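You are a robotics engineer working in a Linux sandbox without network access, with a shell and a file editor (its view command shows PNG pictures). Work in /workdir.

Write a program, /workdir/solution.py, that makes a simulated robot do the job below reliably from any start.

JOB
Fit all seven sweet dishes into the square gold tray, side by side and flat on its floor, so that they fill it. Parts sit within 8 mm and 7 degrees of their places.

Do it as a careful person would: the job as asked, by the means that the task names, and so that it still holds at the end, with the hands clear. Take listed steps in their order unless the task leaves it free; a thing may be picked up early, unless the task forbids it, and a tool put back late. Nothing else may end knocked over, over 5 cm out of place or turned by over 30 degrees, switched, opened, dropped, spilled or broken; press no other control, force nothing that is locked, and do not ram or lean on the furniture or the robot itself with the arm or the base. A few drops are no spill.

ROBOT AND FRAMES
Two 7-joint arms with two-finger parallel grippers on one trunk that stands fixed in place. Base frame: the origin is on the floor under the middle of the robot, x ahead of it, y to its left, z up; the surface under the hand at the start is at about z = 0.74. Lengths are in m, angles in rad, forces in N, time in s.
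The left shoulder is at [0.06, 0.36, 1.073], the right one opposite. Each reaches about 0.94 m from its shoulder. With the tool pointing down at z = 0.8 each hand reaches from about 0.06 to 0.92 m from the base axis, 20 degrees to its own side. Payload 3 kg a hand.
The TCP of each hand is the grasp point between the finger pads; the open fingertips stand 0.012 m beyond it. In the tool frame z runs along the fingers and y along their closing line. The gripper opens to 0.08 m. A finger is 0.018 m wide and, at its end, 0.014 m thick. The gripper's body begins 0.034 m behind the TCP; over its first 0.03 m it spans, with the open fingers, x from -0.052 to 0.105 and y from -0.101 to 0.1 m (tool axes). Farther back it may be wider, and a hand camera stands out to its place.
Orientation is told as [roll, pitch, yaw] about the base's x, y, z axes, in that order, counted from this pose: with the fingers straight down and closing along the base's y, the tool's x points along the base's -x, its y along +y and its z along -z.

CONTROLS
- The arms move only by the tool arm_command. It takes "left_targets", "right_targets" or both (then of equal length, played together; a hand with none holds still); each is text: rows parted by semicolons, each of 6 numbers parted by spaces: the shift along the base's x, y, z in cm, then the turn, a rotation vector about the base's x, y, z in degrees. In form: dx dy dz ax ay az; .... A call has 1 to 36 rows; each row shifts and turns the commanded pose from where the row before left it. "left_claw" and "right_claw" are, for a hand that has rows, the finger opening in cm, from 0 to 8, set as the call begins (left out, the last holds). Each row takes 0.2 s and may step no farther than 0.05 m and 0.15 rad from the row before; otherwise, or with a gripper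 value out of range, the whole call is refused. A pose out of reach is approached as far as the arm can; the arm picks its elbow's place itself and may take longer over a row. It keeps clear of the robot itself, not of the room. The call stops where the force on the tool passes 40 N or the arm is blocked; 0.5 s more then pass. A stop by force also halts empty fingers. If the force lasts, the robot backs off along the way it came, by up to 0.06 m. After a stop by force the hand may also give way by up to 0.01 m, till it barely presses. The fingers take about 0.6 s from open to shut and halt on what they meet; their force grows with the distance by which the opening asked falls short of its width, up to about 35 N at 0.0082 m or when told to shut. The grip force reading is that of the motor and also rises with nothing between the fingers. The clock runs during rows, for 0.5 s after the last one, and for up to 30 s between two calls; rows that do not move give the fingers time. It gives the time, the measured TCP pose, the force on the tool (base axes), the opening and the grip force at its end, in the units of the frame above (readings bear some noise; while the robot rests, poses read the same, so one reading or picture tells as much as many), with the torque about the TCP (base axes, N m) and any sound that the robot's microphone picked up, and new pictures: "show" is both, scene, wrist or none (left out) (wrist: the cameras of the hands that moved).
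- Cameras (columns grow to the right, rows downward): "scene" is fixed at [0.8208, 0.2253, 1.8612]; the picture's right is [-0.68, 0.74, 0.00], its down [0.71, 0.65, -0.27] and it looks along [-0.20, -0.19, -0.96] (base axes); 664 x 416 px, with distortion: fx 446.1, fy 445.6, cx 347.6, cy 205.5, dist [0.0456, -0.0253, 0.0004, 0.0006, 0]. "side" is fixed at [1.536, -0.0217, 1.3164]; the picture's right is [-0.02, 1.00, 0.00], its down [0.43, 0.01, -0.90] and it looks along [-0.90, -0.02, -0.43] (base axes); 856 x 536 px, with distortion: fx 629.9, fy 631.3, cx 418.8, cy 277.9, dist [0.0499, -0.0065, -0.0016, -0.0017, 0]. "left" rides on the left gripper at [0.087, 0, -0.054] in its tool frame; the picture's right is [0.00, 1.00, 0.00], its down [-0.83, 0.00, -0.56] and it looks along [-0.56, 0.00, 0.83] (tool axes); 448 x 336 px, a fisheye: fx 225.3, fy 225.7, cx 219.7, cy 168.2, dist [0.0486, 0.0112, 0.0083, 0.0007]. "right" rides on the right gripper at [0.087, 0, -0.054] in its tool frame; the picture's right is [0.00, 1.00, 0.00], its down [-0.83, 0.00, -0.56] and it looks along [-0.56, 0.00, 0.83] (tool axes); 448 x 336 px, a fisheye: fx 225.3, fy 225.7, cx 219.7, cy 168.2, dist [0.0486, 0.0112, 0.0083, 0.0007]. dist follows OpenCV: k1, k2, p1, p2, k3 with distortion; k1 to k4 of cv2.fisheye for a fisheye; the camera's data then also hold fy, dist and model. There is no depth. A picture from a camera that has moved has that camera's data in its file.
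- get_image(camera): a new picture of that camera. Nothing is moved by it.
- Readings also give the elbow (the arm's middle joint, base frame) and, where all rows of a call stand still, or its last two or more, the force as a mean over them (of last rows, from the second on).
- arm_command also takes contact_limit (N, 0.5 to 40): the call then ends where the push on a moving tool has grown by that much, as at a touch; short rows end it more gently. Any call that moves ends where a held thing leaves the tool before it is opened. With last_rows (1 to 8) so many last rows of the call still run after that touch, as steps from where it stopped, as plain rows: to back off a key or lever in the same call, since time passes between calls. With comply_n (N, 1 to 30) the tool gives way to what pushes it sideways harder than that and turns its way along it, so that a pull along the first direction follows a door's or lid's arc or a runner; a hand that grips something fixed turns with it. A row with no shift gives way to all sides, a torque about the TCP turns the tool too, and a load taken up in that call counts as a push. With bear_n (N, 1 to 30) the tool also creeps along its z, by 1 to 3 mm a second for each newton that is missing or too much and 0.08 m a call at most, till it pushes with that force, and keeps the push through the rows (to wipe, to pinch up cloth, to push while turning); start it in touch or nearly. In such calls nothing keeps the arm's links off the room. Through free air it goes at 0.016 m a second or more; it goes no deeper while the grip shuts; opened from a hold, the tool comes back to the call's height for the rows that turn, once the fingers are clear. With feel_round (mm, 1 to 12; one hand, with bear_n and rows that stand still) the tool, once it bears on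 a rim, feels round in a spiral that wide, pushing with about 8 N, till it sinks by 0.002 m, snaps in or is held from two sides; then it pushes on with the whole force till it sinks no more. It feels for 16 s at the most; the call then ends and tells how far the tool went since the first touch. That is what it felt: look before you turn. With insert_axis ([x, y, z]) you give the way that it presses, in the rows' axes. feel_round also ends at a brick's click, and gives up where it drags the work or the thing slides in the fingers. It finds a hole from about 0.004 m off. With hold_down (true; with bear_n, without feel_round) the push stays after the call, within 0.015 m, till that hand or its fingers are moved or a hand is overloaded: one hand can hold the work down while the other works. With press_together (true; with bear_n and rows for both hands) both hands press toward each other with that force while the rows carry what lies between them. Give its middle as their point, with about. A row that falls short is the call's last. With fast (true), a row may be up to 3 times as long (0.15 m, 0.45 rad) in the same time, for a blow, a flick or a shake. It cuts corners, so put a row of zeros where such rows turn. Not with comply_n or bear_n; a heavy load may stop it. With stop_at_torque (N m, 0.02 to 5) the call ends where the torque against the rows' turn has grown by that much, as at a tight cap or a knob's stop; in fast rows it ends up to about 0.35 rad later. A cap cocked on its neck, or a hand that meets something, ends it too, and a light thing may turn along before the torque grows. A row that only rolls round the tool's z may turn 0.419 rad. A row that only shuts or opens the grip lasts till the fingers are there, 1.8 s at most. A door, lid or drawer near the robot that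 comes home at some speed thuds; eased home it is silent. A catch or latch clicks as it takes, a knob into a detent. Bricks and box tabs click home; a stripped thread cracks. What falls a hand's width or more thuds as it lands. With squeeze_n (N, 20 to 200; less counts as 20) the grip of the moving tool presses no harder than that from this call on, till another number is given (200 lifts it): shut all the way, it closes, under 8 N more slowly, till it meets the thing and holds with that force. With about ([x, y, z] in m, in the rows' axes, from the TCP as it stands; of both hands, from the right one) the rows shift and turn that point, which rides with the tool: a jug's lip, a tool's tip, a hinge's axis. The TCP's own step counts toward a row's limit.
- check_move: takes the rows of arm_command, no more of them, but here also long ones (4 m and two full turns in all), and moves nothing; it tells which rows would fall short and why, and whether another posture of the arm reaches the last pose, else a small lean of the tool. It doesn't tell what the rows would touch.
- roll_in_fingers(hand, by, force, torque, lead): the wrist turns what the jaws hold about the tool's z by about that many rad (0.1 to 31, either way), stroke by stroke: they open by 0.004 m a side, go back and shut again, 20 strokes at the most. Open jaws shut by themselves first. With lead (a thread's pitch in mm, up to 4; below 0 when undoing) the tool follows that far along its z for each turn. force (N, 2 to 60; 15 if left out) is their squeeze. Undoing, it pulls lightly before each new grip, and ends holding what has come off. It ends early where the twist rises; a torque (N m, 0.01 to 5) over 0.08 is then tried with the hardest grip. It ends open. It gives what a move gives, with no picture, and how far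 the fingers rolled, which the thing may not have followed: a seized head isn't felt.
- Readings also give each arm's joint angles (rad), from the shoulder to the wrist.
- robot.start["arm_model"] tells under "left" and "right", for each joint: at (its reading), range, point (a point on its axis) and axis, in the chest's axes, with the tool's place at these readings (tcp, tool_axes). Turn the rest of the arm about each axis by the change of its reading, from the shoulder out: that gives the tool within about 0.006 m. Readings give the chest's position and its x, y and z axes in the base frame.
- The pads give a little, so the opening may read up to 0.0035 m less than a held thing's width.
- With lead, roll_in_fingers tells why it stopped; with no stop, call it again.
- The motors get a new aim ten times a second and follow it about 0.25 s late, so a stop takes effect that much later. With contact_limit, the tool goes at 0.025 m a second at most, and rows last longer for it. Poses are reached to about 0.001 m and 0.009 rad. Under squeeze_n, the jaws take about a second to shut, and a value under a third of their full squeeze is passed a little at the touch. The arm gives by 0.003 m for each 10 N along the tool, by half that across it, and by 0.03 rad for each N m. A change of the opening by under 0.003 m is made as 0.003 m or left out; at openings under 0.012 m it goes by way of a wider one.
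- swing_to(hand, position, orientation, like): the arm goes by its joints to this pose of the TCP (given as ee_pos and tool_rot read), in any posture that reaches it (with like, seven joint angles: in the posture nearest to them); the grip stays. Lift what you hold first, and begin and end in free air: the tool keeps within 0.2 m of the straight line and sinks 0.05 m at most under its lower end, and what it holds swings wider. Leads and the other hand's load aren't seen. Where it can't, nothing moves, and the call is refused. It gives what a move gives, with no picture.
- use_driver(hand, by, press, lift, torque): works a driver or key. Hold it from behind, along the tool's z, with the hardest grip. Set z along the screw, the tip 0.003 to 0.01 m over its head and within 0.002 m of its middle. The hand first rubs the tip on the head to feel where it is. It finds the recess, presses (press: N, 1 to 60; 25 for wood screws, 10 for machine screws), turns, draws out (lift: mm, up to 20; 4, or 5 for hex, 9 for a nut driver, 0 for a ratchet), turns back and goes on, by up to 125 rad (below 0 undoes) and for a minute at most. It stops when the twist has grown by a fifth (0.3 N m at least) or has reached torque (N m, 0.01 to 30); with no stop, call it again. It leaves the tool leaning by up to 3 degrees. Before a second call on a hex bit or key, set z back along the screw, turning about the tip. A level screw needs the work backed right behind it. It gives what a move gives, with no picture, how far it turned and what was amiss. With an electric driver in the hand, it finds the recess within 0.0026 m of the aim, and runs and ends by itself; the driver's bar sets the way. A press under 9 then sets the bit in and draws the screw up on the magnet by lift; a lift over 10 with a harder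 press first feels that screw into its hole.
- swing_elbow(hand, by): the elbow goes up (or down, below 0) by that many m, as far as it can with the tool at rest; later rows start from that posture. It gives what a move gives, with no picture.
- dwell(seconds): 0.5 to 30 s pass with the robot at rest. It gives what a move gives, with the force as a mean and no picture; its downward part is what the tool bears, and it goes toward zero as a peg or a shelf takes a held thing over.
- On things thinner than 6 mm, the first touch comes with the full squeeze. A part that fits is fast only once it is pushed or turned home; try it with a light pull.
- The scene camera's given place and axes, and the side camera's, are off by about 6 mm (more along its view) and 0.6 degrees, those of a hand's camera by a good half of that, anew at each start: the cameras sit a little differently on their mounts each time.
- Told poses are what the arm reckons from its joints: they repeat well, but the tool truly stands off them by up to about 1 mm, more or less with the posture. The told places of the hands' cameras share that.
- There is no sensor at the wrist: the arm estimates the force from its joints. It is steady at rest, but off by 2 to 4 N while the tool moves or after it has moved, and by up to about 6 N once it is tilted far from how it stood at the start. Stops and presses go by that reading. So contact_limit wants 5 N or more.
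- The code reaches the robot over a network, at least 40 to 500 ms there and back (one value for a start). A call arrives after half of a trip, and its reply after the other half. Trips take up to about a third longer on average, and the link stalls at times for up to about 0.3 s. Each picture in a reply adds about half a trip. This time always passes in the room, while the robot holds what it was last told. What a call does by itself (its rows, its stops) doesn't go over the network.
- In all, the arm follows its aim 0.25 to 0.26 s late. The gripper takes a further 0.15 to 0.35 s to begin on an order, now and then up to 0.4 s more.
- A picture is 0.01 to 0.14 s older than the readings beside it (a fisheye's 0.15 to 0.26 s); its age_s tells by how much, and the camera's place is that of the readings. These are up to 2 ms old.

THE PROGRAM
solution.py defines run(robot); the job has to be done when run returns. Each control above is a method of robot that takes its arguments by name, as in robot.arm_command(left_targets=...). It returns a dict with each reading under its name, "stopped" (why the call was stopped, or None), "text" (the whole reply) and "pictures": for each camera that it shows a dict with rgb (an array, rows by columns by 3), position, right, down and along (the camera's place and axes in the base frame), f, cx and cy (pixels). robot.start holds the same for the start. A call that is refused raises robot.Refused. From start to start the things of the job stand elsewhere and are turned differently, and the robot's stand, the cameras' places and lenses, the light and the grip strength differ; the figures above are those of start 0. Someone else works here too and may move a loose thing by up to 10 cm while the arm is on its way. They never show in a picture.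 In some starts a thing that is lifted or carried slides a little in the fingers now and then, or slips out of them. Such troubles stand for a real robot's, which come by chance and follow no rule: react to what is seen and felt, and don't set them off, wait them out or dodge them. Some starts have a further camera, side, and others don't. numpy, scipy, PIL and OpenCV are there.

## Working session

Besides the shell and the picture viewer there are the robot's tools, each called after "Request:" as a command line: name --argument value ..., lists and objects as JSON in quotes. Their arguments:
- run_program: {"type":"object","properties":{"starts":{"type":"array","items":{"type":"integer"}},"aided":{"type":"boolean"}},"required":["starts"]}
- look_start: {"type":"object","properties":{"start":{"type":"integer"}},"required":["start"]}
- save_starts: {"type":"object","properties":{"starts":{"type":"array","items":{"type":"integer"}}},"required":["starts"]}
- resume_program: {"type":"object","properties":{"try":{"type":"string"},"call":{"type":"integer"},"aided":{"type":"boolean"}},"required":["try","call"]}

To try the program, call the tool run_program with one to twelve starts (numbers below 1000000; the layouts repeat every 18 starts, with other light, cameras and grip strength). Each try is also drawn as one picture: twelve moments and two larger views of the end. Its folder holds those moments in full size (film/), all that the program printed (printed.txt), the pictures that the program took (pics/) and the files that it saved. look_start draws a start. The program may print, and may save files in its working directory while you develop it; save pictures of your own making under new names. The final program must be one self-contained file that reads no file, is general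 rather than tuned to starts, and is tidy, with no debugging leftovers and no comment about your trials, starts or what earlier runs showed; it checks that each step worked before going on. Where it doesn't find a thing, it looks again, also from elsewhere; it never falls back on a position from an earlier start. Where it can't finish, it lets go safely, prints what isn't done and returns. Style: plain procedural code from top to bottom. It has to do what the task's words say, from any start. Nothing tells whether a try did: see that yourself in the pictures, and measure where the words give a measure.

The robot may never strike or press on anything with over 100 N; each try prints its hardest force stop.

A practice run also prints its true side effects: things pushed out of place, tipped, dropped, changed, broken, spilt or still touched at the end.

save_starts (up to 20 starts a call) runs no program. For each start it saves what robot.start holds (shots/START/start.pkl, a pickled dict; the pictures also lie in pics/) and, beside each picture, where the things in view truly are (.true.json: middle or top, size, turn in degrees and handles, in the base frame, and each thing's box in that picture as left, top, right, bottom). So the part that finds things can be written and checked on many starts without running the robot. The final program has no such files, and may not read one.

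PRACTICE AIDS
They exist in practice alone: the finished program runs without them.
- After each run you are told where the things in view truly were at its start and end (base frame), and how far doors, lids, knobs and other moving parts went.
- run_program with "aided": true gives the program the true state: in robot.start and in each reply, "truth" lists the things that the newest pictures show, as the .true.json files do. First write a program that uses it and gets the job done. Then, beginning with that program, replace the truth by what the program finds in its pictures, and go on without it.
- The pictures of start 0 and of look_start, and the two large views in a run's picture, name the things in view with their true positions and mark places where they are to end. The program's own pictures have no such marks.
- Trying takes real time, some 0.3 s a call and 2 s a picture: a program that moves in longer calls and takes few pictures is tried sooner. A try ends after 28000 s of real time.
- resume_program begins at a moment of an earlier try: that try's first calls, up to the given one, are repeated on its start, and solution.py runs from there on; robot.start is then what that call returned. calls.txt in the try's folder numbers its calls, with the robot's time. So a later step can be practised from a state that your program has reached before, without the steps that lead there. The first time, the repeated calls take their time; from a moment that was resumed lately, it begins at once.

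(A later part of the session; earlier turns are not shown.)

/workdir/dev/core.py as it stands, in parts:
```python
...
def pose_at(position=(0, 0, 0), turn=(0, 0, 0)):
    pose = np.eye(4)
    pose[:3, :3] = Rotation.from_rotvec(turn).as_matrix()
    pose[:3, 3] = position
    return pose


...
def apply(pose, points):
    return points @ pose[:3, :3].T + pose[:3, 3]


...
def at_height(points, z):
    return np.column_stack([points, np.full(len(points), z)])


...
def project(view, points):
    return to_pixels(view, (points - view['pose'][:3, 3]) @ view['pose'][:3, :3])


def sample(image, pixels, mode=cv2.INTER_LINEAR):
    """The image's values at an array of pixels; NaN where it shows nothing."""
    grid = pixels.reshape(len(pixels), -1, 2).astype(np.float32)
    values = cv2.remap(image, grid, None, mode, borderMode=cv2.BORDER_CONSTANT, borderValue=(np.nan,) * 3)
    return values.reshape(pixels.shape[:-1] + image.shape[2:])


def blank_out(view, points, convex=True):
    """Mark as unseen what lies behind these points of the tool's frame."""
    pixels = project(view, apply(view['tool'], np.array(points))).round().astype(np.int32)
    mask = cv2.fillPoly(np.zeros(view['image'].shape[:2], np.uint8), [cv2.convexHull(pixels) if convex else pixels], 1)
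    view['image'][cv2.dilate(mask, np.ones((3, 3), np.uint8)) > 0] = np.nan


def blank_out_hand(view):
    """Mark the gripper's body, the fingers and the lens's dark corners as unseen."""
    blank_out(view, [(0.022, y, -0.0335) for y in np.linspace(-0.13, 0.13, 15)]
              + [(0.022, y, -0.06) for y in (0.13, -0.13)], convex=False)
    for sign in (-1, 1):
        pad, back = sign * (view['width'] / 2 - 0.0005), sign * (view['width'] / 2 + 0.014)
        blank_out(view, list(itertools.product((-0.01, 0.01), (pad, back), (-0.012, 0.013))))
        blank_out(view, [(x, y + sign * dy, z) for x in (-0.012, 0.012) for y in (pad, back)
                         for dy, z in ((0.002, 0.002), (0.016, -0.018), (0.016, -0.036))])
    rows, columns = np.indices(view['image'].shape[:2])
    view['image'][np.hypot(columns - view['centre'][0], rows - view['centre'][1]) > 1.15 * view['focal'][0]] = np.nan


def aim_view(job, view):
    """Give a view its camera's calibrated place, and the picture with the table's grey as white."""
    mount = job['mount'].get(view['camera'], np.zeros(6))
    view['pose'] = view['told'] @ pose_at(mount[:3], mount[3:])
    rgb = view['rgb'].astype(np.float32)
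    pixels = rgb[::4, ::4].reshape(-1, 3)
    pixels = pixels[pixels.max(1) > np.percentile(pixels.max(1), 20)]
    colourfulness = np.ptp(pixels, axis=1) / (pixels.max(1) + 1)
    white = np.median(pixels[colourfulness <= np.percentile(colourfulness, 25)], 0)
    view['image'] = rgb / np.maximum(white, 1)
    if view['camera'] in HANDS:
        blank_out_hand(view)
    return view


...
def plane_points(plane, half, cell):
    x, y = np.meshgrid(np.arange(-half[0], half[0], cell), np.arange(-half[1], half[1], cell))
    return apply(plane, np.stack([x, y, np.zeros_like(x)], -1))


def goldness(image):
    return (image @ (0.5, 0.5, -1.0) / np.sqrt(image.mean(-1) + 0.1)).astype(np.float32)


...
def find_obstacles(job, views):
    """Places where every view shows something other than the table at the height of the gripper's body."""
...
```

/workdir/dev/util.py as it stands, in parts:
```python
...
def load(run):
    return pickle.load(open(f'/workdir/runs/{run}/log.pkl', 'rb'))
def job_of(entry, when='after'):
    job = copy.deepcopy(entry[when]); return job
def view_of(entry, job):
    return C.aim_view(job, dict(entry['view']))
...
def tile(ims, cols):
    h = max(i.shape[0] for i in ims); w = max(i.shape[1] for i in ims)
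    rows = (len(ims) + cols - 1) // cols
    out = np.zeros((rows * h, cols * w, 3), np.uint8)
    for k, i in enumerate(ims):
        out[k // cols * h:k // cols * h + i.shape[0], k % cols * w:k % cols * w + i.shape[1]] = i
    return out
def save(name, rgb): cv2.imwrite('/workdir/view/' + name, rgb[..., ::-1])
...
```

```bash
cd /workdir && sed -n 820,1250p dev/core.py; cat dev/wrap.py; cat dev/util.py
```

```text
            for kind, x, y, yaw in SLOTS]


def grasp_pose(quarter_turns, pitch=0.0, roll=0.0):
    """The tool's pose in a dish's frame, with the pads on two faces of the knob."""
    return tool_down((0, 0, KNOB_Z), quarter_turns * np.pi / 2, pitch) @ pose_at(turn=(roll, 0, 0))


def pose_cost(job, hand, tool, knobs):
    """How ill a pose of the tool suits an arm; from 100 on it is out of reach or would touch something."""
    lengths = [stretch(hand, pose) for pose in (tool, raised(tool, CARRY))]
    if max(lengths) > ARM_LENGTH - 0.003 or abs(spin(hand, tool)) > SPIN_RANGE - 0.15:
        return 100.0
    cost = 2 * max(0, 1 - (ARM_LENGTH - max(lengths)) / 0.025) + 0.3 * max(lengths)
    cost += 3 * max(0, abs(spin(hand, tool)) - 1.9) ** 2 + 0.05 * spin(hand, tool) ** 2
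    points = apply(tool, HAND_POINTS)
    if len(job['obstacles']):
        clear = np.linalg.norm(points[:, None, :2] - job['obstacles'], axis=2).min()
        cost += 10 * max(0, 1 - clear / 0.04) ** 2 + 100 * (clear < 0.012)
    for top in knobs:
        cost += 100 * ((np.linalg.norm(points[:, :2] - top[:2], axis=1) < 0.03) & (points[:, 2] < top[2] + 0.003)).any()
    beyond = np.abs(points[:, 1] - job['tray']['pose'][1, 3]).max() - 0.5  # room that no view has shown to be free
    return cost + 40 * max(0, beyond)


def knob_tops(poses):
    return [apply(pose, np.array([0, 0, KNOB_Z + KNOB / 2])) for pose in poses]


def grasp_options(job, dish, goals, neighbours):
    """Ways to take a dish to one of the goals, the best first."""
    around = knob_tops([other['pose'] for other in job['dishes'] if other is not dish])
    ahead = knob_tops(neighbours)
    options = []
    for hand, quarter, pitch in itertools.product(HANDS, range(4), np.radians([0, -7, 7, -13, 13, -19, 19, -25, 25])):
        taking, roll = min((pose_cost(job, hand, dish['pose'] @ grasp_pose(quarter, pitch, roll), around)
                            + 50 * abs(roll), roll) for roll in np.radians([0, -3, 3, -6, 6, -9, 9]))
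        if taking >= 100:
            continue
        for goal, turn in itertools.product(goals, range(SYMMETRY[dish['kind']])):
            goal = goal @ flat_pose(0, 0, 0, 2 * np.pi * turn / SYMMETRY[dish['kind']])
            cost = taking + pose_cost(job, hand, goal @ grasp_pose(quarter, pitch), ahead) + 10 * abs(pitch)
            if cost < 100:
                options.append({'cost': cost, 'hand': hand, 'quarter': quarter, 'pitch': pitch, 'roll': roll, 'goal': goal})
    return sorted(options, key=lambda option: option['cost'])


def choose_slots(job):
    """Give each dish its slot, in that turn of the pattern which suits the arms best."""
    dishes = sorted(job['dishes'], key=lambda dish: [kind for kind, *_ in SLOTS].index(dish['kind'].replace('back-', '')))
    plans = []
    for quarter_turns in range(4):
        slots = slot_poses(job, quarter_turns)
        places = [job['tray']['pose'] @ pose for _, pose in slots]
        costs = {}
        for (i, dish), (j, (kind, _)) in itertools.product(enumerate(dishes), enumerate(slots)):
            if dish['kind'].endswith(kind):
                options = grasp_options(job, dish, [places[j]], places[:j] + places[j + 1:])
                costs[i, j] = options[0]['cost'] if options else 30
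                costs[i, j] += 2 * apart(dish['pose'], places[j])[0]
        for order in itertools.permutations(range(len(slots))):
            if all(pair in costs for pair in enumerate(order)):
                plans.append((sum(costs[pair] for pair in enumerate(order)), [slots[j][1] for j in order]))
    for dish, slot in zip(dishes, min(plans, key=lambda plan: plan[0])[1]):
        dish['slot'] = slot
    job['dishes'] = dishes


def best_place(job, dish):
    """The pose in the tray that leaves most room round this dish and those to come, and the gap round it."""
    into_tray = inverse(job['tray']['pose'])
    fixed = [footprint(other['kind'], into_tray @ other['pose']) for other in job['dishes']
             if other['seated'] and other is not dish]
    loose = [dish] + [other for other in job['dishes'] if not other['seated'] and other is not dish]

    def poses(shifts):
        return [pose_at((x / 1000, y / 1000, 0)) @ other['slot'] @ flat_pose(0, 0, 0, yaw / 60)
                for other, (x, y, yaw) in zip(loose, shifts.reshape(-1, 3))]

    def gaps(foot, neighbours):
        return np.concatenate([TRAY_HALF - TRAY_WALL - np.abs(foot).ravel()]
                              + [distance_outside(foot, other) for other in neighbours]
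                              + [distance_outside(other, foot) for other in neighbours])

    def crowding(shifts):
        feet = [footprint(other['kind'], pose) for other, pose in zip(loose, poses(shifts))]
        all_gaps = np.concatenate([gaps(foot, fixed + feet[:i]) for i, foot in enumerate(feet)])
        return np.log(np.exp(-all_gaps / 0.0006).sum()) + 0.002 * shifts @ shifts

    pose = poses(minimize(crowding, np.zeros(3 * len(loose)), options={'maxiter': 15, 'eps': 1e-3}).x)[0]
    return pose, gaps(footprint(dish['kind'], pose), fixed).min()


def free_places(job, dish):
    """Poses on the table with room all round for a dish, the nearest to the arms' middle first."""
    low, high = job['area']
    others = others_than(job, dish)
    spots = itertools.product(np.arange(low[0], high[0], 0.04), np.arange(low[1], high[1], 0.04))
    for x, y in sorted(spots, key=lambda spot: np.hypot(spot[0] - 0.56, (spot[1] - job['tray']['pose'][1, 3]) / 2)):
        for yaw in np.arange(8) * np.pi / 4:
            place = {'kind': dish['kind'], 'pose': flat_pose(x, y, job['table'], yaw)}
            foot = footprint(dish['kind'], place['pose'])
            if ((foot > low).all() and (foot < high).all() and clearance(place, others) > 0.015
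                    and (distance_outside(job['obstacles'], foot) > 0.03).all()):
                yield place['pose']


# ---------------------------------------------------------------- handling a dish

def carry_height(job, dish, goal):
    """The height for a dish's underside on its way: higher where it would pass close to an obstacle."""
    way = np.linspace(dish['pose'][:2, 3], goal[:2, 3], 30)
    radius = np.linalg.norm(FOOT[dish['kind']], axis=1).max()
    close = len(job['obstacles']) and np.linalg.norm(way[:, None] - job['obstacles'], axis=2).min() < radius + 0.02
    return max(job['table'] + (0.125 if close else CARRY), dish['pose'][2, 3] + 0.06 * np.sin(tilt_of(dish['pose'])))


def at_level(pose, z):
    return raised(pose, z - pose[2, 3])


def choose_grasp(job, dish, goals):
    """The best way to take a dish to one of the goals that the arm says it can follow."""
    seated = [other['pose'] for other in job['dishes'] if other['seated']]
    for option in grasp_options(job, dish, goals, seated)[:12]:
        height = carry_height(job, dish, option['goal'])
        taking = dish['pose'] @ grasp_pose(option['quarter'], option['pitch'], option['roll'])
        setting = option['goal'] @ grasp_pose(option['quarter'], option['pitch'])
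        way = [at_level(taking, height + KNOB_Z), taking, at_level(taking, height + KNOB_Z),
               at_level(setting, height + KNOB_Z), setting]
        park(job, HANDS[1 - HANDS.index(option['hand'])])
        if can_follow(job, option['hand'], way):
            return option
    return None


def pick(job, dish, option):
    """Take a dish by its knob, after a last look at it; tells whether it is in the fingers."""
    hand = option['hand']
    grasp = grasp_pose(option['quarter'], option['pitch'], option['roll'])
    if not travel(job, hand, dish['pose'] @ raised(grasp, 0.032)):
        return False
    if not confirm(job, dish, [look(job, hand)], SLIDING, WIDE):
        print(f"The {dish['kind']} dish is no longer seen where it was.")
        lose(dish)
        return False
    above = dish['pose'] @ raised(grasp, 0.032)
    if apart(above, job['aim'][hand])[0] > 0.003 and not move(job, hand, above):
        return False
    if not creep(job, hand, dish['pose'] @ grasp, 0.003):
        lose(dish)
        return False
    error = inverse(tool_pose(job, hand)) @ dish['pose'] @ grasp
    set_fingers(job, hand, 0)
    if not holds_knob(job, hand):
        lose(dish)
        return False
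    # The pads centre the knob and square it up; only what lies in their plane is left of the error.
    error = pose_at(error[:3, 3] * (1, 0, 1), turn_of(error) * (0, 1, 0))
    dish.update(hand=hand, grip=error @ inverse(grasp_pose(option['quarter'], option['pitch'])), seated=False)
    job['held'] = dish
    return True


def still_held(job, dish):
    """Tells whether a dish is still in the fingers, and keeps its pose up to date."""
    if job['held'] is dish:
        dish['pose'] = tool_pose(job, dish['hand']) @ dish['grip']
        if not holds_knob(job, dish['hand']):
            print(f"The {dish['kind']} dish slipped out of the fingers.")
            job['held'] = None
            lose(dish)
    return job['held'] is dish


def carry(job, dish, goal):
    """Lift the held dish and take it above a pose; tells whether it got there."""
    hand, height = dish['hand'], carry_height(job, dish, goal)
    there = (rise(job, hand, height + KNOB_Z) and holds_knob(job, hand)
             and move(job, hand, at_level(goal, height) @ inverse(dish['grip'])))
    return still_held(job, dish) and there


def measure_grip(job, dish, view):
    """See how the held dish sits in the fingers, where it may have slid or swung."""
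    tool, others = view['tool'], others_than(job, dish)
    best = best_fit(job, dish['kind'], [tool @ dish['grip']], [view], IN_FINGERS, WIDE, others, tool)
    if best['support'] < 0.85:
        slides = itertools.product((-0.006, 0, 0.006), (-0.006, 0, 0.006), np.radians(range(-24, 25, 8)))
        poses = [tool @ pose_at((x, 0, z), (0, swing, 0)) @ dish['grip'] for x, z, swing in slides]
        slid = best_fit(job, dish['kind'], poses, [view], IN_FINGERS, WIDE, others, tool)
        best = slid if slid['support'] > best['support'] + 0.1 else best
    if best['support'] > SURE:
        dish.update(pose=best['pose'], grip=inverse(tool) @ best['pose'])


def lower(job, dish, goal, step):
    """Line the held dish up over a pose and creep down to it; tells whether it got there untouched."""
    hand, target = dish['hand'], goal @ inverse(dish['grip'])
    there = move(job, hand, at_level(target, max(job['aim'][hand][2, 3], target[2, 3])), 0.01) and creep(job, hand, target, step)
    return still_held(job, dish) and there


def stands(job, dish):
    """Whether the held dish's whole underside is down on the table or the tray's floor."""
    heights = apply(dish['pose'], at_height(FOOT[dish['kind']], 0))[:, 2] - ground_at(job, dish['pose'][:3, 3])
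    return heights.min() < 0.003 and heights.max() < 0.006


def look_while_lowering(job, dish):
    """Measure the held dish, the tray and the dishes in it; tells whether all are accounted for."""
    view = look(job, dish['hand'])
    if not still_held(job, dish):
        return False
    measure_grip(job, dish, view)
    return watch_tray(job, [view])


def set_in_tray(job, dish, turn):
    """Bring the held dish down on the tray's floor in steps, with a look after each; tells whether it got there."""
    def goal(height):
        return raised(job['tray']['pose'] @ best_place(job, dish)[0] @ turn, height)

    for _ in range(4):
        if (carry(job, dish, job['tray']['pose'] @ dish['slot'] @ turn) and look_while_lowering(job, dish)
                and lower(job, dish, goal(DISH_HEIGHT + 0.007), 0.004) and look_while_lowering(job, dish)):
            lower(job, dish, goal(-0.0003), 0.002)
            if still_held(job, dish):
                measure_grip(job, dish, look(job, dish['hand']))
                if stands(job, dish):
                    return True
        if not still_held(job, dish) or any(other['lost'] and other['searches'] == 0 for other in job['dishes']):
            return False
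        if job['tray']['lost'] and not (search(job, job['tray']) or search(job, job['tray'])):
            return False
    return False


def put_down(job, dish):
    """Set the held dish on a free part of the table."""
    hand, tried = dish['hand'], []
    knobs = knob_tops([other['pose'] for other in job['dishes'] if other is not dish])
    for place in free_places(job, dish):
        if len(tried) == 4 or not still_held(job, dish):
            return
        if (pose_cost(job, hand, place @ inverse(dish['grip']), knobs) < 5
                and all(apart(place, other)[0] > 0.07 for other in tried)):
            tried.append(place)
            if carry(job, dish, place):
                measure_grip(job, dish, look(job, hand))
                lower(job, dish, raised(place, -0.0003), 0.003)
                if still_held(job, dish) and stands(job, dish):
                    return


def let_go(job, dish):
    """Open the fingers, rise and see how the dish stands."""
    hand = dish['hand']
    job['held'] = None
    set_fingers(job, hand, OPENING_CM)
    rise(job, hand, job['aim'][hand][2, 3] + 0.06)
    if not dish['lost']:
        place = dish['pose'][:3, 3]
        dish['pose'] = flat_pose(*place[:2], ground_at(job, place), yaw_of(dish['pose']))
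        view = look(job, hand)
        if confirm(job, dish, [view], SLIDING, NARROW):
            dish['seated'] = is_in_slot(job, dish)
        else:
            lose(dish)
        watch_tray(job, [view])


def bring(job, dish):
    """One attempt to take a dish to its slot or, where the arms can't do that in one go, to a better place."""
    slot = job['tray']['pose'] @ dish['slot']
    direct = choose_grasp(job, dish, [slot])
    option = direct or choose_grasp(job, dish, list(itertools.islice(free_places(job, dish), 32)))
    if option is None:
        print(f"There is no way to take the {dish['kind']} dish.")
    elif not pick(job, dish, option):
        set_fingers(job, option['hand'], OPENING_CM)
    else:
        if not (direct and set_in_tray(job, dish, inverse(slot) @ option['goal'])):
            put_down(job, dish)
        let_go(job, dish)


# ---------------------------------------------------------------- the job

def next_dish(job):
    """The dish to move next: one that lies astray in the tray, or one that crowds the next, or the next."""
    waiting = [dish for dish in job['dishes'] if not dish['seated'] and not dish['lost'] and dish['tries'] < 8]
    if not waiting:
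        return None
    dish = min(waiting, key=lambda dish: clearance(dish, [job['tray']]) > 0)
    seated = [other for other in job['dishes'] if other['seated'] and other['tries'] < 4]
    if seated and clearance(dish, [job['tray']]) > 0 and best_place(job, dish)[1] < 0.001:
        return max(seated, key=lambda other: np.abs(
            footprint(other['kind'], other['pose']).mean(0) - footprint(other['kind'], job['tray']['pose'] @ other['slot']).mean(0)).max())
    return dish


def inspect(job):
    """Look at the tray from three sides, and see that each dish in it lies level on the floor and in its slot."""
    views = views_of(job, job['tray']['pose'][:3, 3], 0.19, (-1.2, 0, 1.2))
    if not watch_tray(job, views):
        return False
    seated = [dish for dish in job['dishes'] if dish['seated']]
    for dish in seated:
        seen = best_fit(job, dish['kind'], [dish['pose']], views, FREE, NARROW, others_than(job, dish))
        if seen['support'] < SURE or not is_in_slot(job, {**dish, **seen}):
            print(f"The {dish['kind']} dish is not seen flat in its slot.")
            lose(dish)
    return all(dish['seated'] for dish in seated)


def fill_tray(job):
    """Work till all dishes are seen in their slots or nothing more can be done."""
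    for _ in range(60):
        lost = [thing for thing in [job['tray']] + job['dishes'] if thing['lost'] and thing['searches'] < 3]
        if lost:
            search(job, lost[0])
            continue
        if job['tray']['lost']:
            return
        dish = next_dish(job)
        if dish is not None:
            dish['tries'] += 1
            bring(job, dish)
        elif inspect(job):
            return


def run(robot):
    job = {'robot': robot, 'reading': robot.start, 'table': TABLE_Z, 'dishes': [], 'held': None}
    job['aim'] = {hand: tool_pose(job, hand) for hand in HANDS}
    for hand in HANDS:
        set_fingers(job, hand, OPENING_CM)
    if any(survey(job, yaw) for yaw in (0.0, 0.45, -0.45)):
        choose_slots(job)
        fill_tray(job)
    else:
        print(f"Not done: the tray and all seven dishes were not found; {len(job['dishes'])} dishes were.")
    for hand in HANDS:
        park(job, hand)
    left_out = [dish['kind'] for dish in job['dishes'] if not dish['seated']]
    if left_out:
        print('Not done: these dishes are not in their places:', ', '.join(left_out))
    elif job['dishes']:
        print('Done: all seven dishes lie flat in the tray.')


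# ================= development wrapper (never part of the final program)
import pickle as _pk, time as _tm, traceback as _tb, copy as _cp
_LOG = []
_run, _look, _move, _confirm, _best_fit, _measure_grip = run, look, move, confirm, best_fit, measure_grip
def _fmt(p): return '(%.4f %.4f %.4f yaw %.1f tilt %.1f)' % (*p[:3, 3], np.degrees(yaw_of(p)), np.degrees(tilt_of(p)))
def _state(job):
    return _cp.deepcopy({k: job.get(k) for k in ('tray', 'dishes', 'mount', 'table', 'obstacles', 'area', 'held')})
_JOB = {}
def look(job, camera):
    _JOB['job'] = job
    if _LOG: _LOG[-1]['after'] = _state(job)
    v = _look(job, camera)
    import sys as _s
    who = _s._getframe(1).f_code.co_name
    _LOG.append({'view': {k: x for k, x in v.items() if k != 'image'}, 'before': _state(job), 't': job['reading']['t'], 'truth': _JOB.get('truth'), 'who': who})
    if who not in ('sweep', 'circle_tray'): print('  look', len(_LOG) - 1, who, camera, 't', job['reading']['t'])
    return v
def move(job, hand, goal, step=0.04, **o):
    if 'hook' in globals(): hook(job, hand, goal, step, o)
    ok = _move(job, hand, goal, step, **o)
    r = job['reading']
    if not ok or o:
        t = tool_pose(job, hand)
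        print('  move', hand, 't', r['t'], 'ok' if ok else 'FAILED', 'err', np.round((t - goal)[:3, 3] * 1000, 1), '%.2f deg' % np.degrees(apart(t, goal)[1]), 'at', r[hand + '_ee_pos'], 'F', r[hand + '_wrist_force'], 'w', r[hand + '_width'], '' if ok else [l for l in r['text'].split('\n') if 'stopped' in l or 'reach' in l])
    snd = [l for l in r['text'].split('\n') if 'sound' in l or 'heard' in l]
    if snd: print('  SOUND', snd)
    return ok
def best_fit(*a, **k):
    b = _best_fit(*a, **k); _JOB['s'] = (b['support'], b['points'], len(a[2])); return b
def confirm(job, thing, views, play, reaches):
    last = thing['pose']; ok = _confirm(job, thing, views, play, reaches)
    d = (thing['pose'] - last)[:3, 3] * 1000
    if ok is not True or play is not RESTING or np.abs(d).max() > 1.0 or _JOB['s'][0] < 0.75:
        if _JOB['s'][1] >= 20 or play is not RESTING or thing['kind'] == 'tray':
            print('    confirm', thing['kind'], ok, '%.2f n %d' % _JOB['s'][:2], 'd', np.round(d, 1), '%.1f' % np.degrees(yaw_of(inverse(last) @ thing['pose'])))
    return ok
def measure_grip(job, dish, view):
    last = dish['grip']; _measure_grip(job, dish, view)
    e = dish['grip'] @ inverse(last)
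    big = np.abs(e[:3, 3]).max() > 0.0015 or np.abs(turn_of(e)).max() > 0.025
    print('    grip', dish['kind'], '%.2f n %d starts %d' % _JOB['s'], 'd', np.round(e[:3, 3] * 1000, 1), np.round(np.degrees(turn_of(e)), 1), 'SLID' if big else '')
def _traced(name, show):
    f = globals().get(name)
    if f is None: return
    def g(*a, **k):
        t = _tm.process_time(); r = f(*a, **k)
        out = show(a, r)
        if out is not None: print(name, '%.1fs' % (_tm.process_time() - t), out)
        return r
    globals()[name] = g
_traced('survey', lambda a, r: '%s table %.4f mounts %s obstacles %d\n' % (r, a[0]['table'], {h: np.round(np.r_[m[:3] * 1000, np.degrees(m[3:])], 2).tolist() for h, m in a[0]['mount'].items()}, len(a[0].get('obstacles', []))) + '\n'.join('   %s %s like %.2f sup %.2f' % (d['kind'], _fmt(d['pose']), d.get('likeness', 0), d.get('support', 0)) for d in [a[0].get('tray')] + a[0]['dishes'] if d))
_traced('choose_slots', lambda a, r: '')
_traced('choose_grasp', lambda a, r: '%s goals %d %s' % (a[1]['kind'], len(a[2]), r and {k: (round(float(v), 2) if not isinstance(v, str) else v) for k, v in r.items() if k != 'goal'}))
_traced('best_place', lambda a, r: '%s gap %.1f mm' % (a[1]['kind'], r[1] * 1000) if r[1] < 0.002 else None)
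_traced('search', lambda a, r: '%s %s %s sup %.2f' % (a[1]['kind'], r, _fmt(a[1]['pose']), _JOB['s'][0]))
_traced('stands', lambda a, r: '%s %s' % (r, np.round(np.percentile(apply(a[1]['pose'], at_height(FOOT[a[1]['kind']], 0))[:, 2] - ground_at(a[0], a[1]['pose'][:3, 3]), [0, 100]) * 1000, 1)))
_traced('put_down', lambda a, r: a[1]['kind'])
_traced('inspect', lambda a, r: r)
_traced('bring', lambda a, r: '=== %s seated %s lost %s %s' % (a[1]['kind'], a[1]['seated'], a[1]['lost'], _fmt(a[1]['pose'])))
class _Robot:
    def __init__(s, r): s.r = r; s.start = r.start; s.Refused = r.Refused
    def __getattr__(s, n):
        def f(**k):
            out = getattr(s.r, n)(**k)
            if n == 'get_image': _JOB['truth'] = out.get('truth')
            if n == 'check_move' and 'short' in out['text']: print('  check:', out['text'][:260])
            return out
        return f
def run(robot):
    try:
        _run(_Robot(robot))
    except Exception:
        print(_tb.format_exc())
    if _LOG: _LOG[-1]['after'] = _state(_JOB['job'])
    _pk.dump(_LOG, open('log.pkl', 'wb'))
    print('CPU %.0f s' % _tm.process_time())
import sys, pickle, copy
sys.path.insert(0, '/workdir/dev')
import numpy as np, cv2
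import core as C
def load(run):
    return pickle.load(open(f'/workdir/runs/{run}/log.pkl', 'rb'))
def job_of(entry, when='after'):
    job = copy.deepcopy(entry[when]); return job
def view_of(entry, job):
    return C.aim_view(job, dict(entry['view']))
def crop(view, pts, pad=25, scale=4, img=None):
    px = C.project(view, pts)
    lo = np.clip(px.min(0) - pad, 0, None).astype(int); hi = np.minimum(px.max(0) + pad, view['rgb'].shape[1::-1]).astype(int)
    im = (view['rgb'] if img is None else img)[lo[1]:hi[1], lo[0]:hi[0]]
    im = cv2.resize(im, None, fx=scale, fy=scale, interpolation=cv2.INTER_CUBIC)
    return np.ascontiguousarray(im), lambda p: ((np.asarray(p) - lo + 0.5) * scale - 0.5)
def tile(ims, cols):
    h = max(i.shape[0] for i in ims); w = max(i.shape[1] for i in ims)
    rows = (len(ims) + cols - 1) // cols
    out = np.zeros((rows * h, cols * w, 3), np.uint8)
    for k, i in enumerate(ims):
        out[k // cols * h:k // cols * h + i.shape[0], k % cols * w:k % cols * w + i.shape[1]] = i
    return out
def save(name, rgb): cv2.imwrite('/workdir/view/' + name, rgb[..., ::-1])
def overlay(thing, view, others, scale=3, reach=3, gain=1.4):
    pts = C.apply(thing['pose'], np.vstack([C.at_height(C.FOOT[thing['kind']], z) for z in (0, 0.025)]))
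    im, f = crop(view, pts, 10, scale)
    im = np.clip(im * gain, 0, 255).astype(np.uint8)
    e = C.measure_edges(thing, view, others, reach)
    if e is not None:
        for p, a, o, s in zip(e['pixel'], e['across'], e['offset'], e['strength']):
            q = f(p + a * o); p = f(p)
            col = (255, 0, 0) if s < 0.015 else ((0, 255, 0) if abs(o) < 1.3 else (255, 0, 255))
            cv2.line(im, tuple(np.round(p).astype(int)), tuple(np.round(q).astype(int)), col, 1)
            cv2.circle(im, tuple(np.round(q).astype(int)), 1, col, -1)
    return im
```

```bash
cd /workdir && ls runs shots/17 shots/17/pics && python3 - <<'E'
import json
d=json.load(open('shots/17/pics/000_scene.true.json'))
print(json.dumps(d)[:3000])
E
grep -n "FAILED" runs/008_start17/printed.txt | head -20; grep -n "choose_grasp" runs/008_start17/printed.txt | head -20
```

```text
runs:
002_start0
003_start0
004_start0
005_start0
006_start0
007_start0
008_start12
008_start17
008_start2
008_start3

shots/17:
pics
start.pkl

shots/17/pics:
000_left.json
000_left.png
000_left.true.json
000_right.json
000_right.png
000_right.true.json
000_scene.json
000_scene.png
000_scene.true.json
000_side.json
000_side.png
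000_side.true.json
{"time_s": 0.0, "things": [{"name": "gold sweet tray", "centre": [0.633, 0.101, 0.751], "size": [0.234, 0.234, 0.022], "yaw": -82.0, "tilt": 0, "foot_top_z": [0.74, 0.762], "box": [288, 140, 424, 270]}, {"name": "large teal dish", "centre": [0.691, 0.307, 0.767], "size": [0.201, 0.106, 0.054], "yaw": -2.0, "tilt": 0, "foot_top_z": [0.74, 0.794], "box": [414, 167, 472, 252]}, {"name": "large teal dish", "centre": [0.596, -0.133, 0.767], "size": [0.201, 0.106, 0.054], "yaw": 171.0, "tilt": 0, "foot_top_z": [0.74, 0.794], "box": [228, 168, 278, 254]}, {"name": "cream dish", "centre": [0.631, -0.349, 0.767], "size": [0.136, 0.074, 0.054], "yaw": 74.0, "tilt": 0, "foot_top_z": [0.74, 0.794], "box": [125, 234, 190, 269]}, {"name": "slanted blue dish", "centre": [0.862, -0.148, 0.767], "size": [0.146, 0.053, 0.054], "yaw": -7.0, "tilt": 0, "foot_top_z": [0.74, 0.794], "box": [254, 297, 287, 365]}, {"name": "small pink dish", "centre": [0.798, 0.458, 0.767], "size": [0.091, 0.051, 0.054], "yaw": -1.0, "tilt": 0, "foot_top_z": [0.74, 0.794], "box": [509, 214, 540, 254]}, {"name": "square yellow dish", "centre": [0.625, 0.508, 0.767], "size": [0.076, 0.076, 0.054], "yaw": 142.0, "tilt": 0, "foot_top_z": [0.74, 0.794], "box": [500, 136, 543, 177]}, {"name": "small pink dish", "centre": [0.487, 0.443, 0.767], "size": [0.091, 0.051, 0.054], "yaw": 130.0, "tilt": 0, "foot_top_z": [0.74, 0.794], "box": [466, 100, 492, 132]}]}
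134:  move left t 298.7 FAILED err [ 2.7  0.2 17.6] 2.08 deg at [0.8009, 0.4492, 0.8027] F [1.0, 1.4, 1.7] w 0.0317 ["stopped in row 10 (left hand): the force on the tool changed by as much as was asked; the commanded pose now lies on the row's line, as far along as the tool got"]
142:  move left t 319.5 FAILED err [ 1.6 -0.  18.2] 1.44 deg at [0.7996, 0.4492, 0.8032] F [-6.6, 0.6, 7.1] w 0.0317 ["stopped in row 9 (left hand): the force on the tool changed by as much as was asked; the commanded pose now lies on the row's line, as far along as the tool got"]
150:  move left t 339.9 FAILED err [ 0.4  0.8 19.2] 0.70 deg at [0.7985, 0.4497, 0.8042] F [-3.0, 0.0, 5.4] w 0.0317 ["stopped in row 8 (left hand): the force on the tool changed by as much as was asked; the commanded pose now lies on the row's line, as far along as the tool got"]
158:  move left t 360.9 FAILED err [ 3.5  0.6 17.5] 2.01 deg at [0.8019, 0.4499, 0.8025] F [1.0, -0.4, 0.7] w 0.0317 ["stopped in row 10 (left hand): the force on the tool changed by as much as was asked; the commanded pose now lies on the row's line, as far along as the tool got"]
166:  move left t 381.3 FAILED err [ 0.5  0.6 19.5] 0.42 deg at [0.7987, 0.4497, 0.8045] F [0.4, 0.6, 1.1] w 0.0317 ["stopped in row 7 (left hand): the force on the tool changed by as much as was asked; the commanded pose now lies on the row's line, as far along as the tool got"]
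174:  move left t 402.2 FAILED err [ 1.5  0.2 18.5] 1.11 deg at [0.7999, 0.4492, 0.8035] F [-0.5, 0.6, 2.6] w 0.0317 ["stopped in row 10 (left hand): the force on the tool changed by as much as was asked; the commanded pose now lies on the row's line, as far along as the tool got"]
182:  move left t 422.4 FAILED err [ 0.3  0.4 19. ] 0.95 deg at [0.7984, 0.4495, 0.804] F [0.7, -0.5, 1.2] w 0.0317 ["stopped in row 8 (left hand): the force on the tool changed by as much as was asked; the commanded pose now lies on the row's line, as far along as the tool got"]
190:  move left t 443.1 FAILED err [ 1.7  0.2 18.8] 0.96 deg at [0.7998, 0.4495, 0.8038] F [-0.1, -0.2, 2.7] w 0.0317 ["stopped in row 9 (left hand): the force on the tool changed by as much as was asked; the commanded pose now lies on the row's line, as far along as the tool got"]
12:choose_grasp 0.1s large goals 1 {'cost': 0.42, 'hand': 'right', 'quarter': 2.0, 'pitch': 0.0, 'roll': 0.0}
29:choose_grasp 0.1s large goals 1 {'cost': 0.54, 'hand': 'left', 'quarter': 0.0, 'pitch': 0.0, 'roll': 0.0}
48:choose_grasp 0.1s medium goals 1 {'cost': 2.8, 'hand': 'right', 'quarter': 3.0, 'pitch': 0.0, 'roll': 0.0}
68:choose_grasp 0.0s slanted goals 1 {'cost': 4.04, 'hand': 'right', 'quarter': 2.0, 'pitch': -0.33, 'roll': 0.0}
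88:choose_grasp 0.1s square goals 1 {'cost': 0.44, 'hand': 'left', 'quarter': 0.0, 'pitch': 0.0, 'roll': 0.0}
106:choose_grasp 0.1s small goals 1 {'cost': 0.3, 'hand': 'left', 'quarter': 2.0, 'pitch': 0.0, 'roll': 0.0}
131:choose_grasp 0.1s small goals 1 {'cost': 0.41, 'hand': 'left', 'quarter': 3.0, 'pitch': 0.0, 'roll': 0.0}
139:choose_grasp 0.1s small goals 1 {'cost': 0.41, 'hand': 'left', 'quarter': 3.0, 'pitch': 0.0, 'roll': 0.0}
147:choose_grasp 0.1s small goals 1 {'cost': 0.41, 'hand': 'left', 'quarter': 3.0, 'pitch': 0.0, 'roll': 0.0}
155:choose_grasp 0.1s small goals 1 {'cost': 0.41, 'hand': 'left', 'quarter': 3.0, 'pitch': 0.0, 'roll': 0.0}
163:choose_grasp 0.1s small goals 1 {'cost': 0.41, 'hand': 'left', 'quarter': 3.0, 'pitch': 0.0, 'roll': 0.0}
171:choose_grasp 0.1s small goals 1 {'cost': 0.41, 'hand': 'left', 'quarter': 3.0, 'pitch': 0.0, 'roll': 0.0}
179:choose_grasp 0.1s small goals 1 {'cost': 0.41, 'hand': 'left', 'quarter': 3.0, 'pitch': 0.0, 'roll': 0.0}
187:choose_grasp 0.1s small goals 1 {'cost': 0.41, 'hand': 'left', 'quarter': 3.0, 'pitch': 0.0, 'roll': 0.0}
```

```bash
cd /workdir && cat > dev/t_obst.py <<'E'
from util import *
ims=[]
for run in ('008_start2','008_start12','008_start17','008_start3'):
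    L=load(run)
    k=[i for i,e in enumerate(L) if e['who']=='survey'][0]
    job=job_of(L[k])
    v=view_of(L[k],job)
    im=cv2.resize(v['rgb'],None,fx=1.5,fy=1.5)
    for p in C.project(v,C.at_height(job['obstacles'],0.84)):
        cv2.circle(im,tuple((p*1.5).round().astype(int)),1,(255,0,0),-1)
    ims.append(im)
save('obst.png',tile(ims,2))
E
cd dev && python3 t_obst.py
```

```text
(no output)
```

View /workdir/view/obst.png

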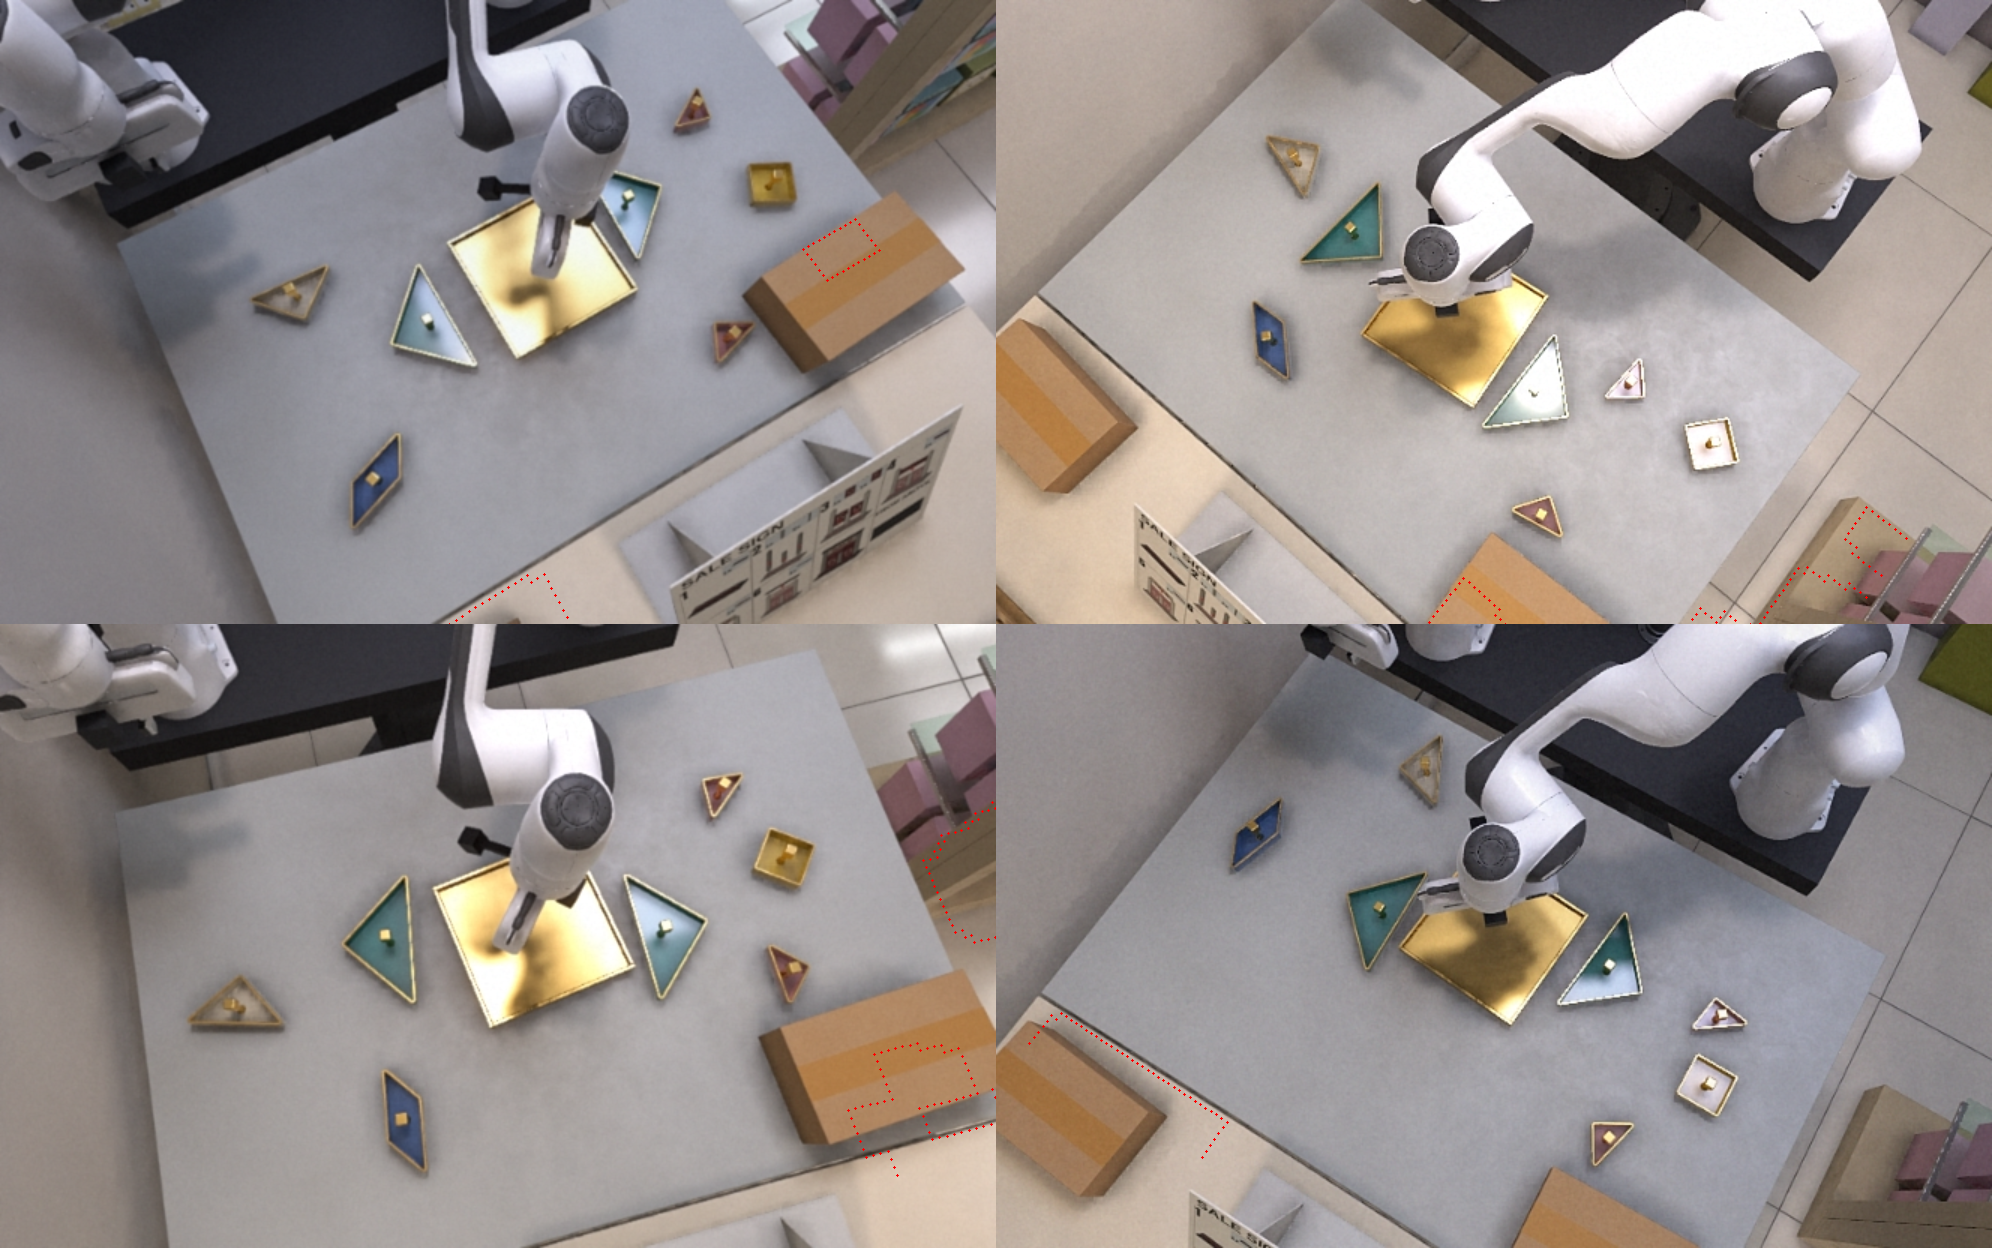

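```bash
cd /workdir && cat > dev/t_obst2.py <<'E'
from util import *
import sys
run=sys.argv[1]
L=load(run)
k=[i for i,e in enumerate(L) if e['who']=='survey'][0]
job=job_of(L[k])
views=[view_of(e,job) for e in L[:k+1]]
pts=C.plane_points(C.pose_at((0.75,0.5,0.835)),(0.35,0.35),0.003)
ims=[]
for v in views:
    im=C.sample(v['image'],C.project(v,pts))
    g=C.sample(C.goldness(v['image']),C.project(v,pts))
    im=np.nan_to_num(im*130).clip(0,255).astype(np.uint8)
    m=(np.nan_to_num(g,nan=0)>0.12).astype(np.uint8)
    im[(m-cv2.erode(m,np.ones((3,3),np.uint8)))>0]=(255,0,0)
    ims.append(im)
save('obst.png',tile(ims,5))
save('obst_b.png',tile([v['rgb'] for v in views[:4]],2))
E
cd dev && python3 t_obst2.py 008_start17
```

```text
(no output)
```

View /workdir/view/obst.png

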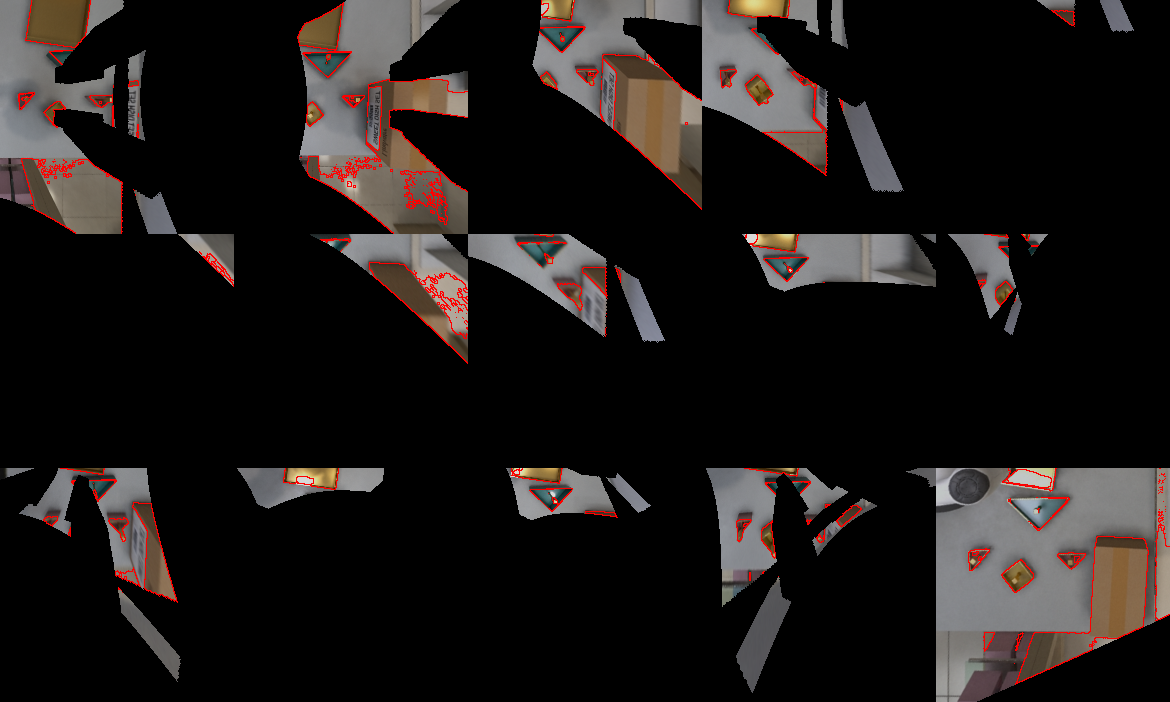

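View /workdir/view/obst_b.png

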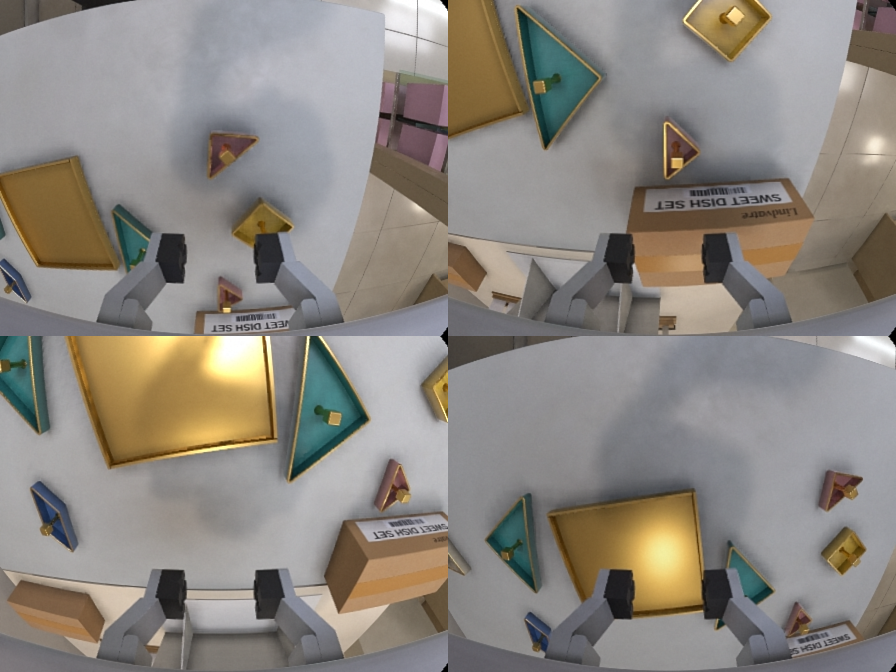

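```bash
cd /workdir && python3 - <<'E'
s=open('dev/core.py').read()
old=s[s.index("def blank_out(view"):s.index("    for sign in (-1, 1):\n        pad, back")]
new='''def blank_out(view, points):
    """Mark as unseen what lies behind these points of the tool's frame."""
    pixels = project(view, apply(view['tool'], np.array(points))).round().astype(np.int32)
    mask = cv2.fillConvexPoly(np.zeros(view['image'].shape[:2], np.uint8), cv2.convexHull(pixels), 1)
    view['image'][cv2.dilate(mask, np.ones((3, 3), np.uint8)) > 0] = np.nan


def blank_out_hand(view):
    """Mark the gripper's body, the fingers and the lens's dark corners as unseen."""
    rows, columns = np.indices(view['image'].shape[:2])
    body = project(view, apply(view['tool'], np.array([(0.022, y, -0.0335) for y in np.linspace(-0.13, 0.13, 15)])))
    view['image'][rows > np.interp(columns, *body.T) - 1.5] = np.nan
    view['image'][np.hypot(columns - view['centre'][0], rows - view['centre'][1]) > 1.15 * view['focal'][0]] = np.nan
'''
s=s.replace(old,new)
old2='''    rows, columns = np.indices(view['image'].shape[:2])
    view['image'][np.hypot(columns - view['centre'][0], rows - view['centre'][1]) > 1.15 * view['focal'][0]] = np.nan


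def aim_view'''
assert old2 in s
s=s.replace(old2,'\n\ndef aim_view')
open('dev/core.py','w').write(s)
E
sed -n '/^def blank_out(/,/^def aim_view/p' dev/core.py
cat > dev/t_obst.py <<'E'
from util import *
ims=[]
for run in ('008_start2','008_start12','008_start17','008_start3'):
    L=load(run)
    k=[i for i,e in enumerate(L) if e['who']=='survey'][0]
    job=job_of(L[k])
    views=[view_of(e,job) for e in L[:k+1]]
    v=views[-1]
    obst=C.find_obstacles(job,views)
    im=cv2.resize(v['rgb'],None,fx=1.2,fy=1.2)
    for p in C.project(v,C.at_height(obst,0.84)):
        cv2.circle(im,tuple((p*1.2).round().astype(int)),1,(255,0,0),-1)
    ims.append(im)
save('obst.png',tile(ims,2))
E
cd dev && python3 t_obst.py
```

```text
def blank_out(view, points):
    """Mark as unseen what lies behind these points of the tool's frame."""
    pixels = project(view, apply(view['tool'], np.array(points))).round().astype(np.int32)
    mask = cv2.fillConvexPoly(np.zeros(view['image'].shape[:2], np.uint8), cv2.convexHull(pixels), 1)
    view['image'][cv2.dilate(mask, np.ones((3, 3), np.uint8)) > 0] = np.nan


def blank_out_hand(view):
    """Mark the gripper's body, the fingers and the lens's dark corners as unseen."""
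    rows, columns = np.indices(view['image'].shape[:2])
    body = project(view, apply(view['tool'], np.array([(0.022, y, -0.0335) for y in np.linspace(-0.13, 0.13, 15)])))
    view['image'][rows > np.interp(columns, *body.T) - 1.5] = np.nan
    view['image'][np.hypot(columns - view['centre'][0], rows - view['centre'][1]) > 1.15 * view['focal'][0]] = np.nan
    for sign in (-1, 1):
        pad, back = sign * (view['width'] / 2 - 0.0005), sign * (view['width'] / 2 + 0.014)
        blank_out(view, list(itertools.product((-0.01, 0.01), (pad, back), (-0.012, 0.013))))
        blank_out(view, [(x, y + sign * dy, z) for x in (-0.012, 0.012) for y in (pad, back)
                         for dy, z in ((0.002, 0.002), (0.016, -0.018), (0.016, -0.036))])


def aim_view(job, view):
```

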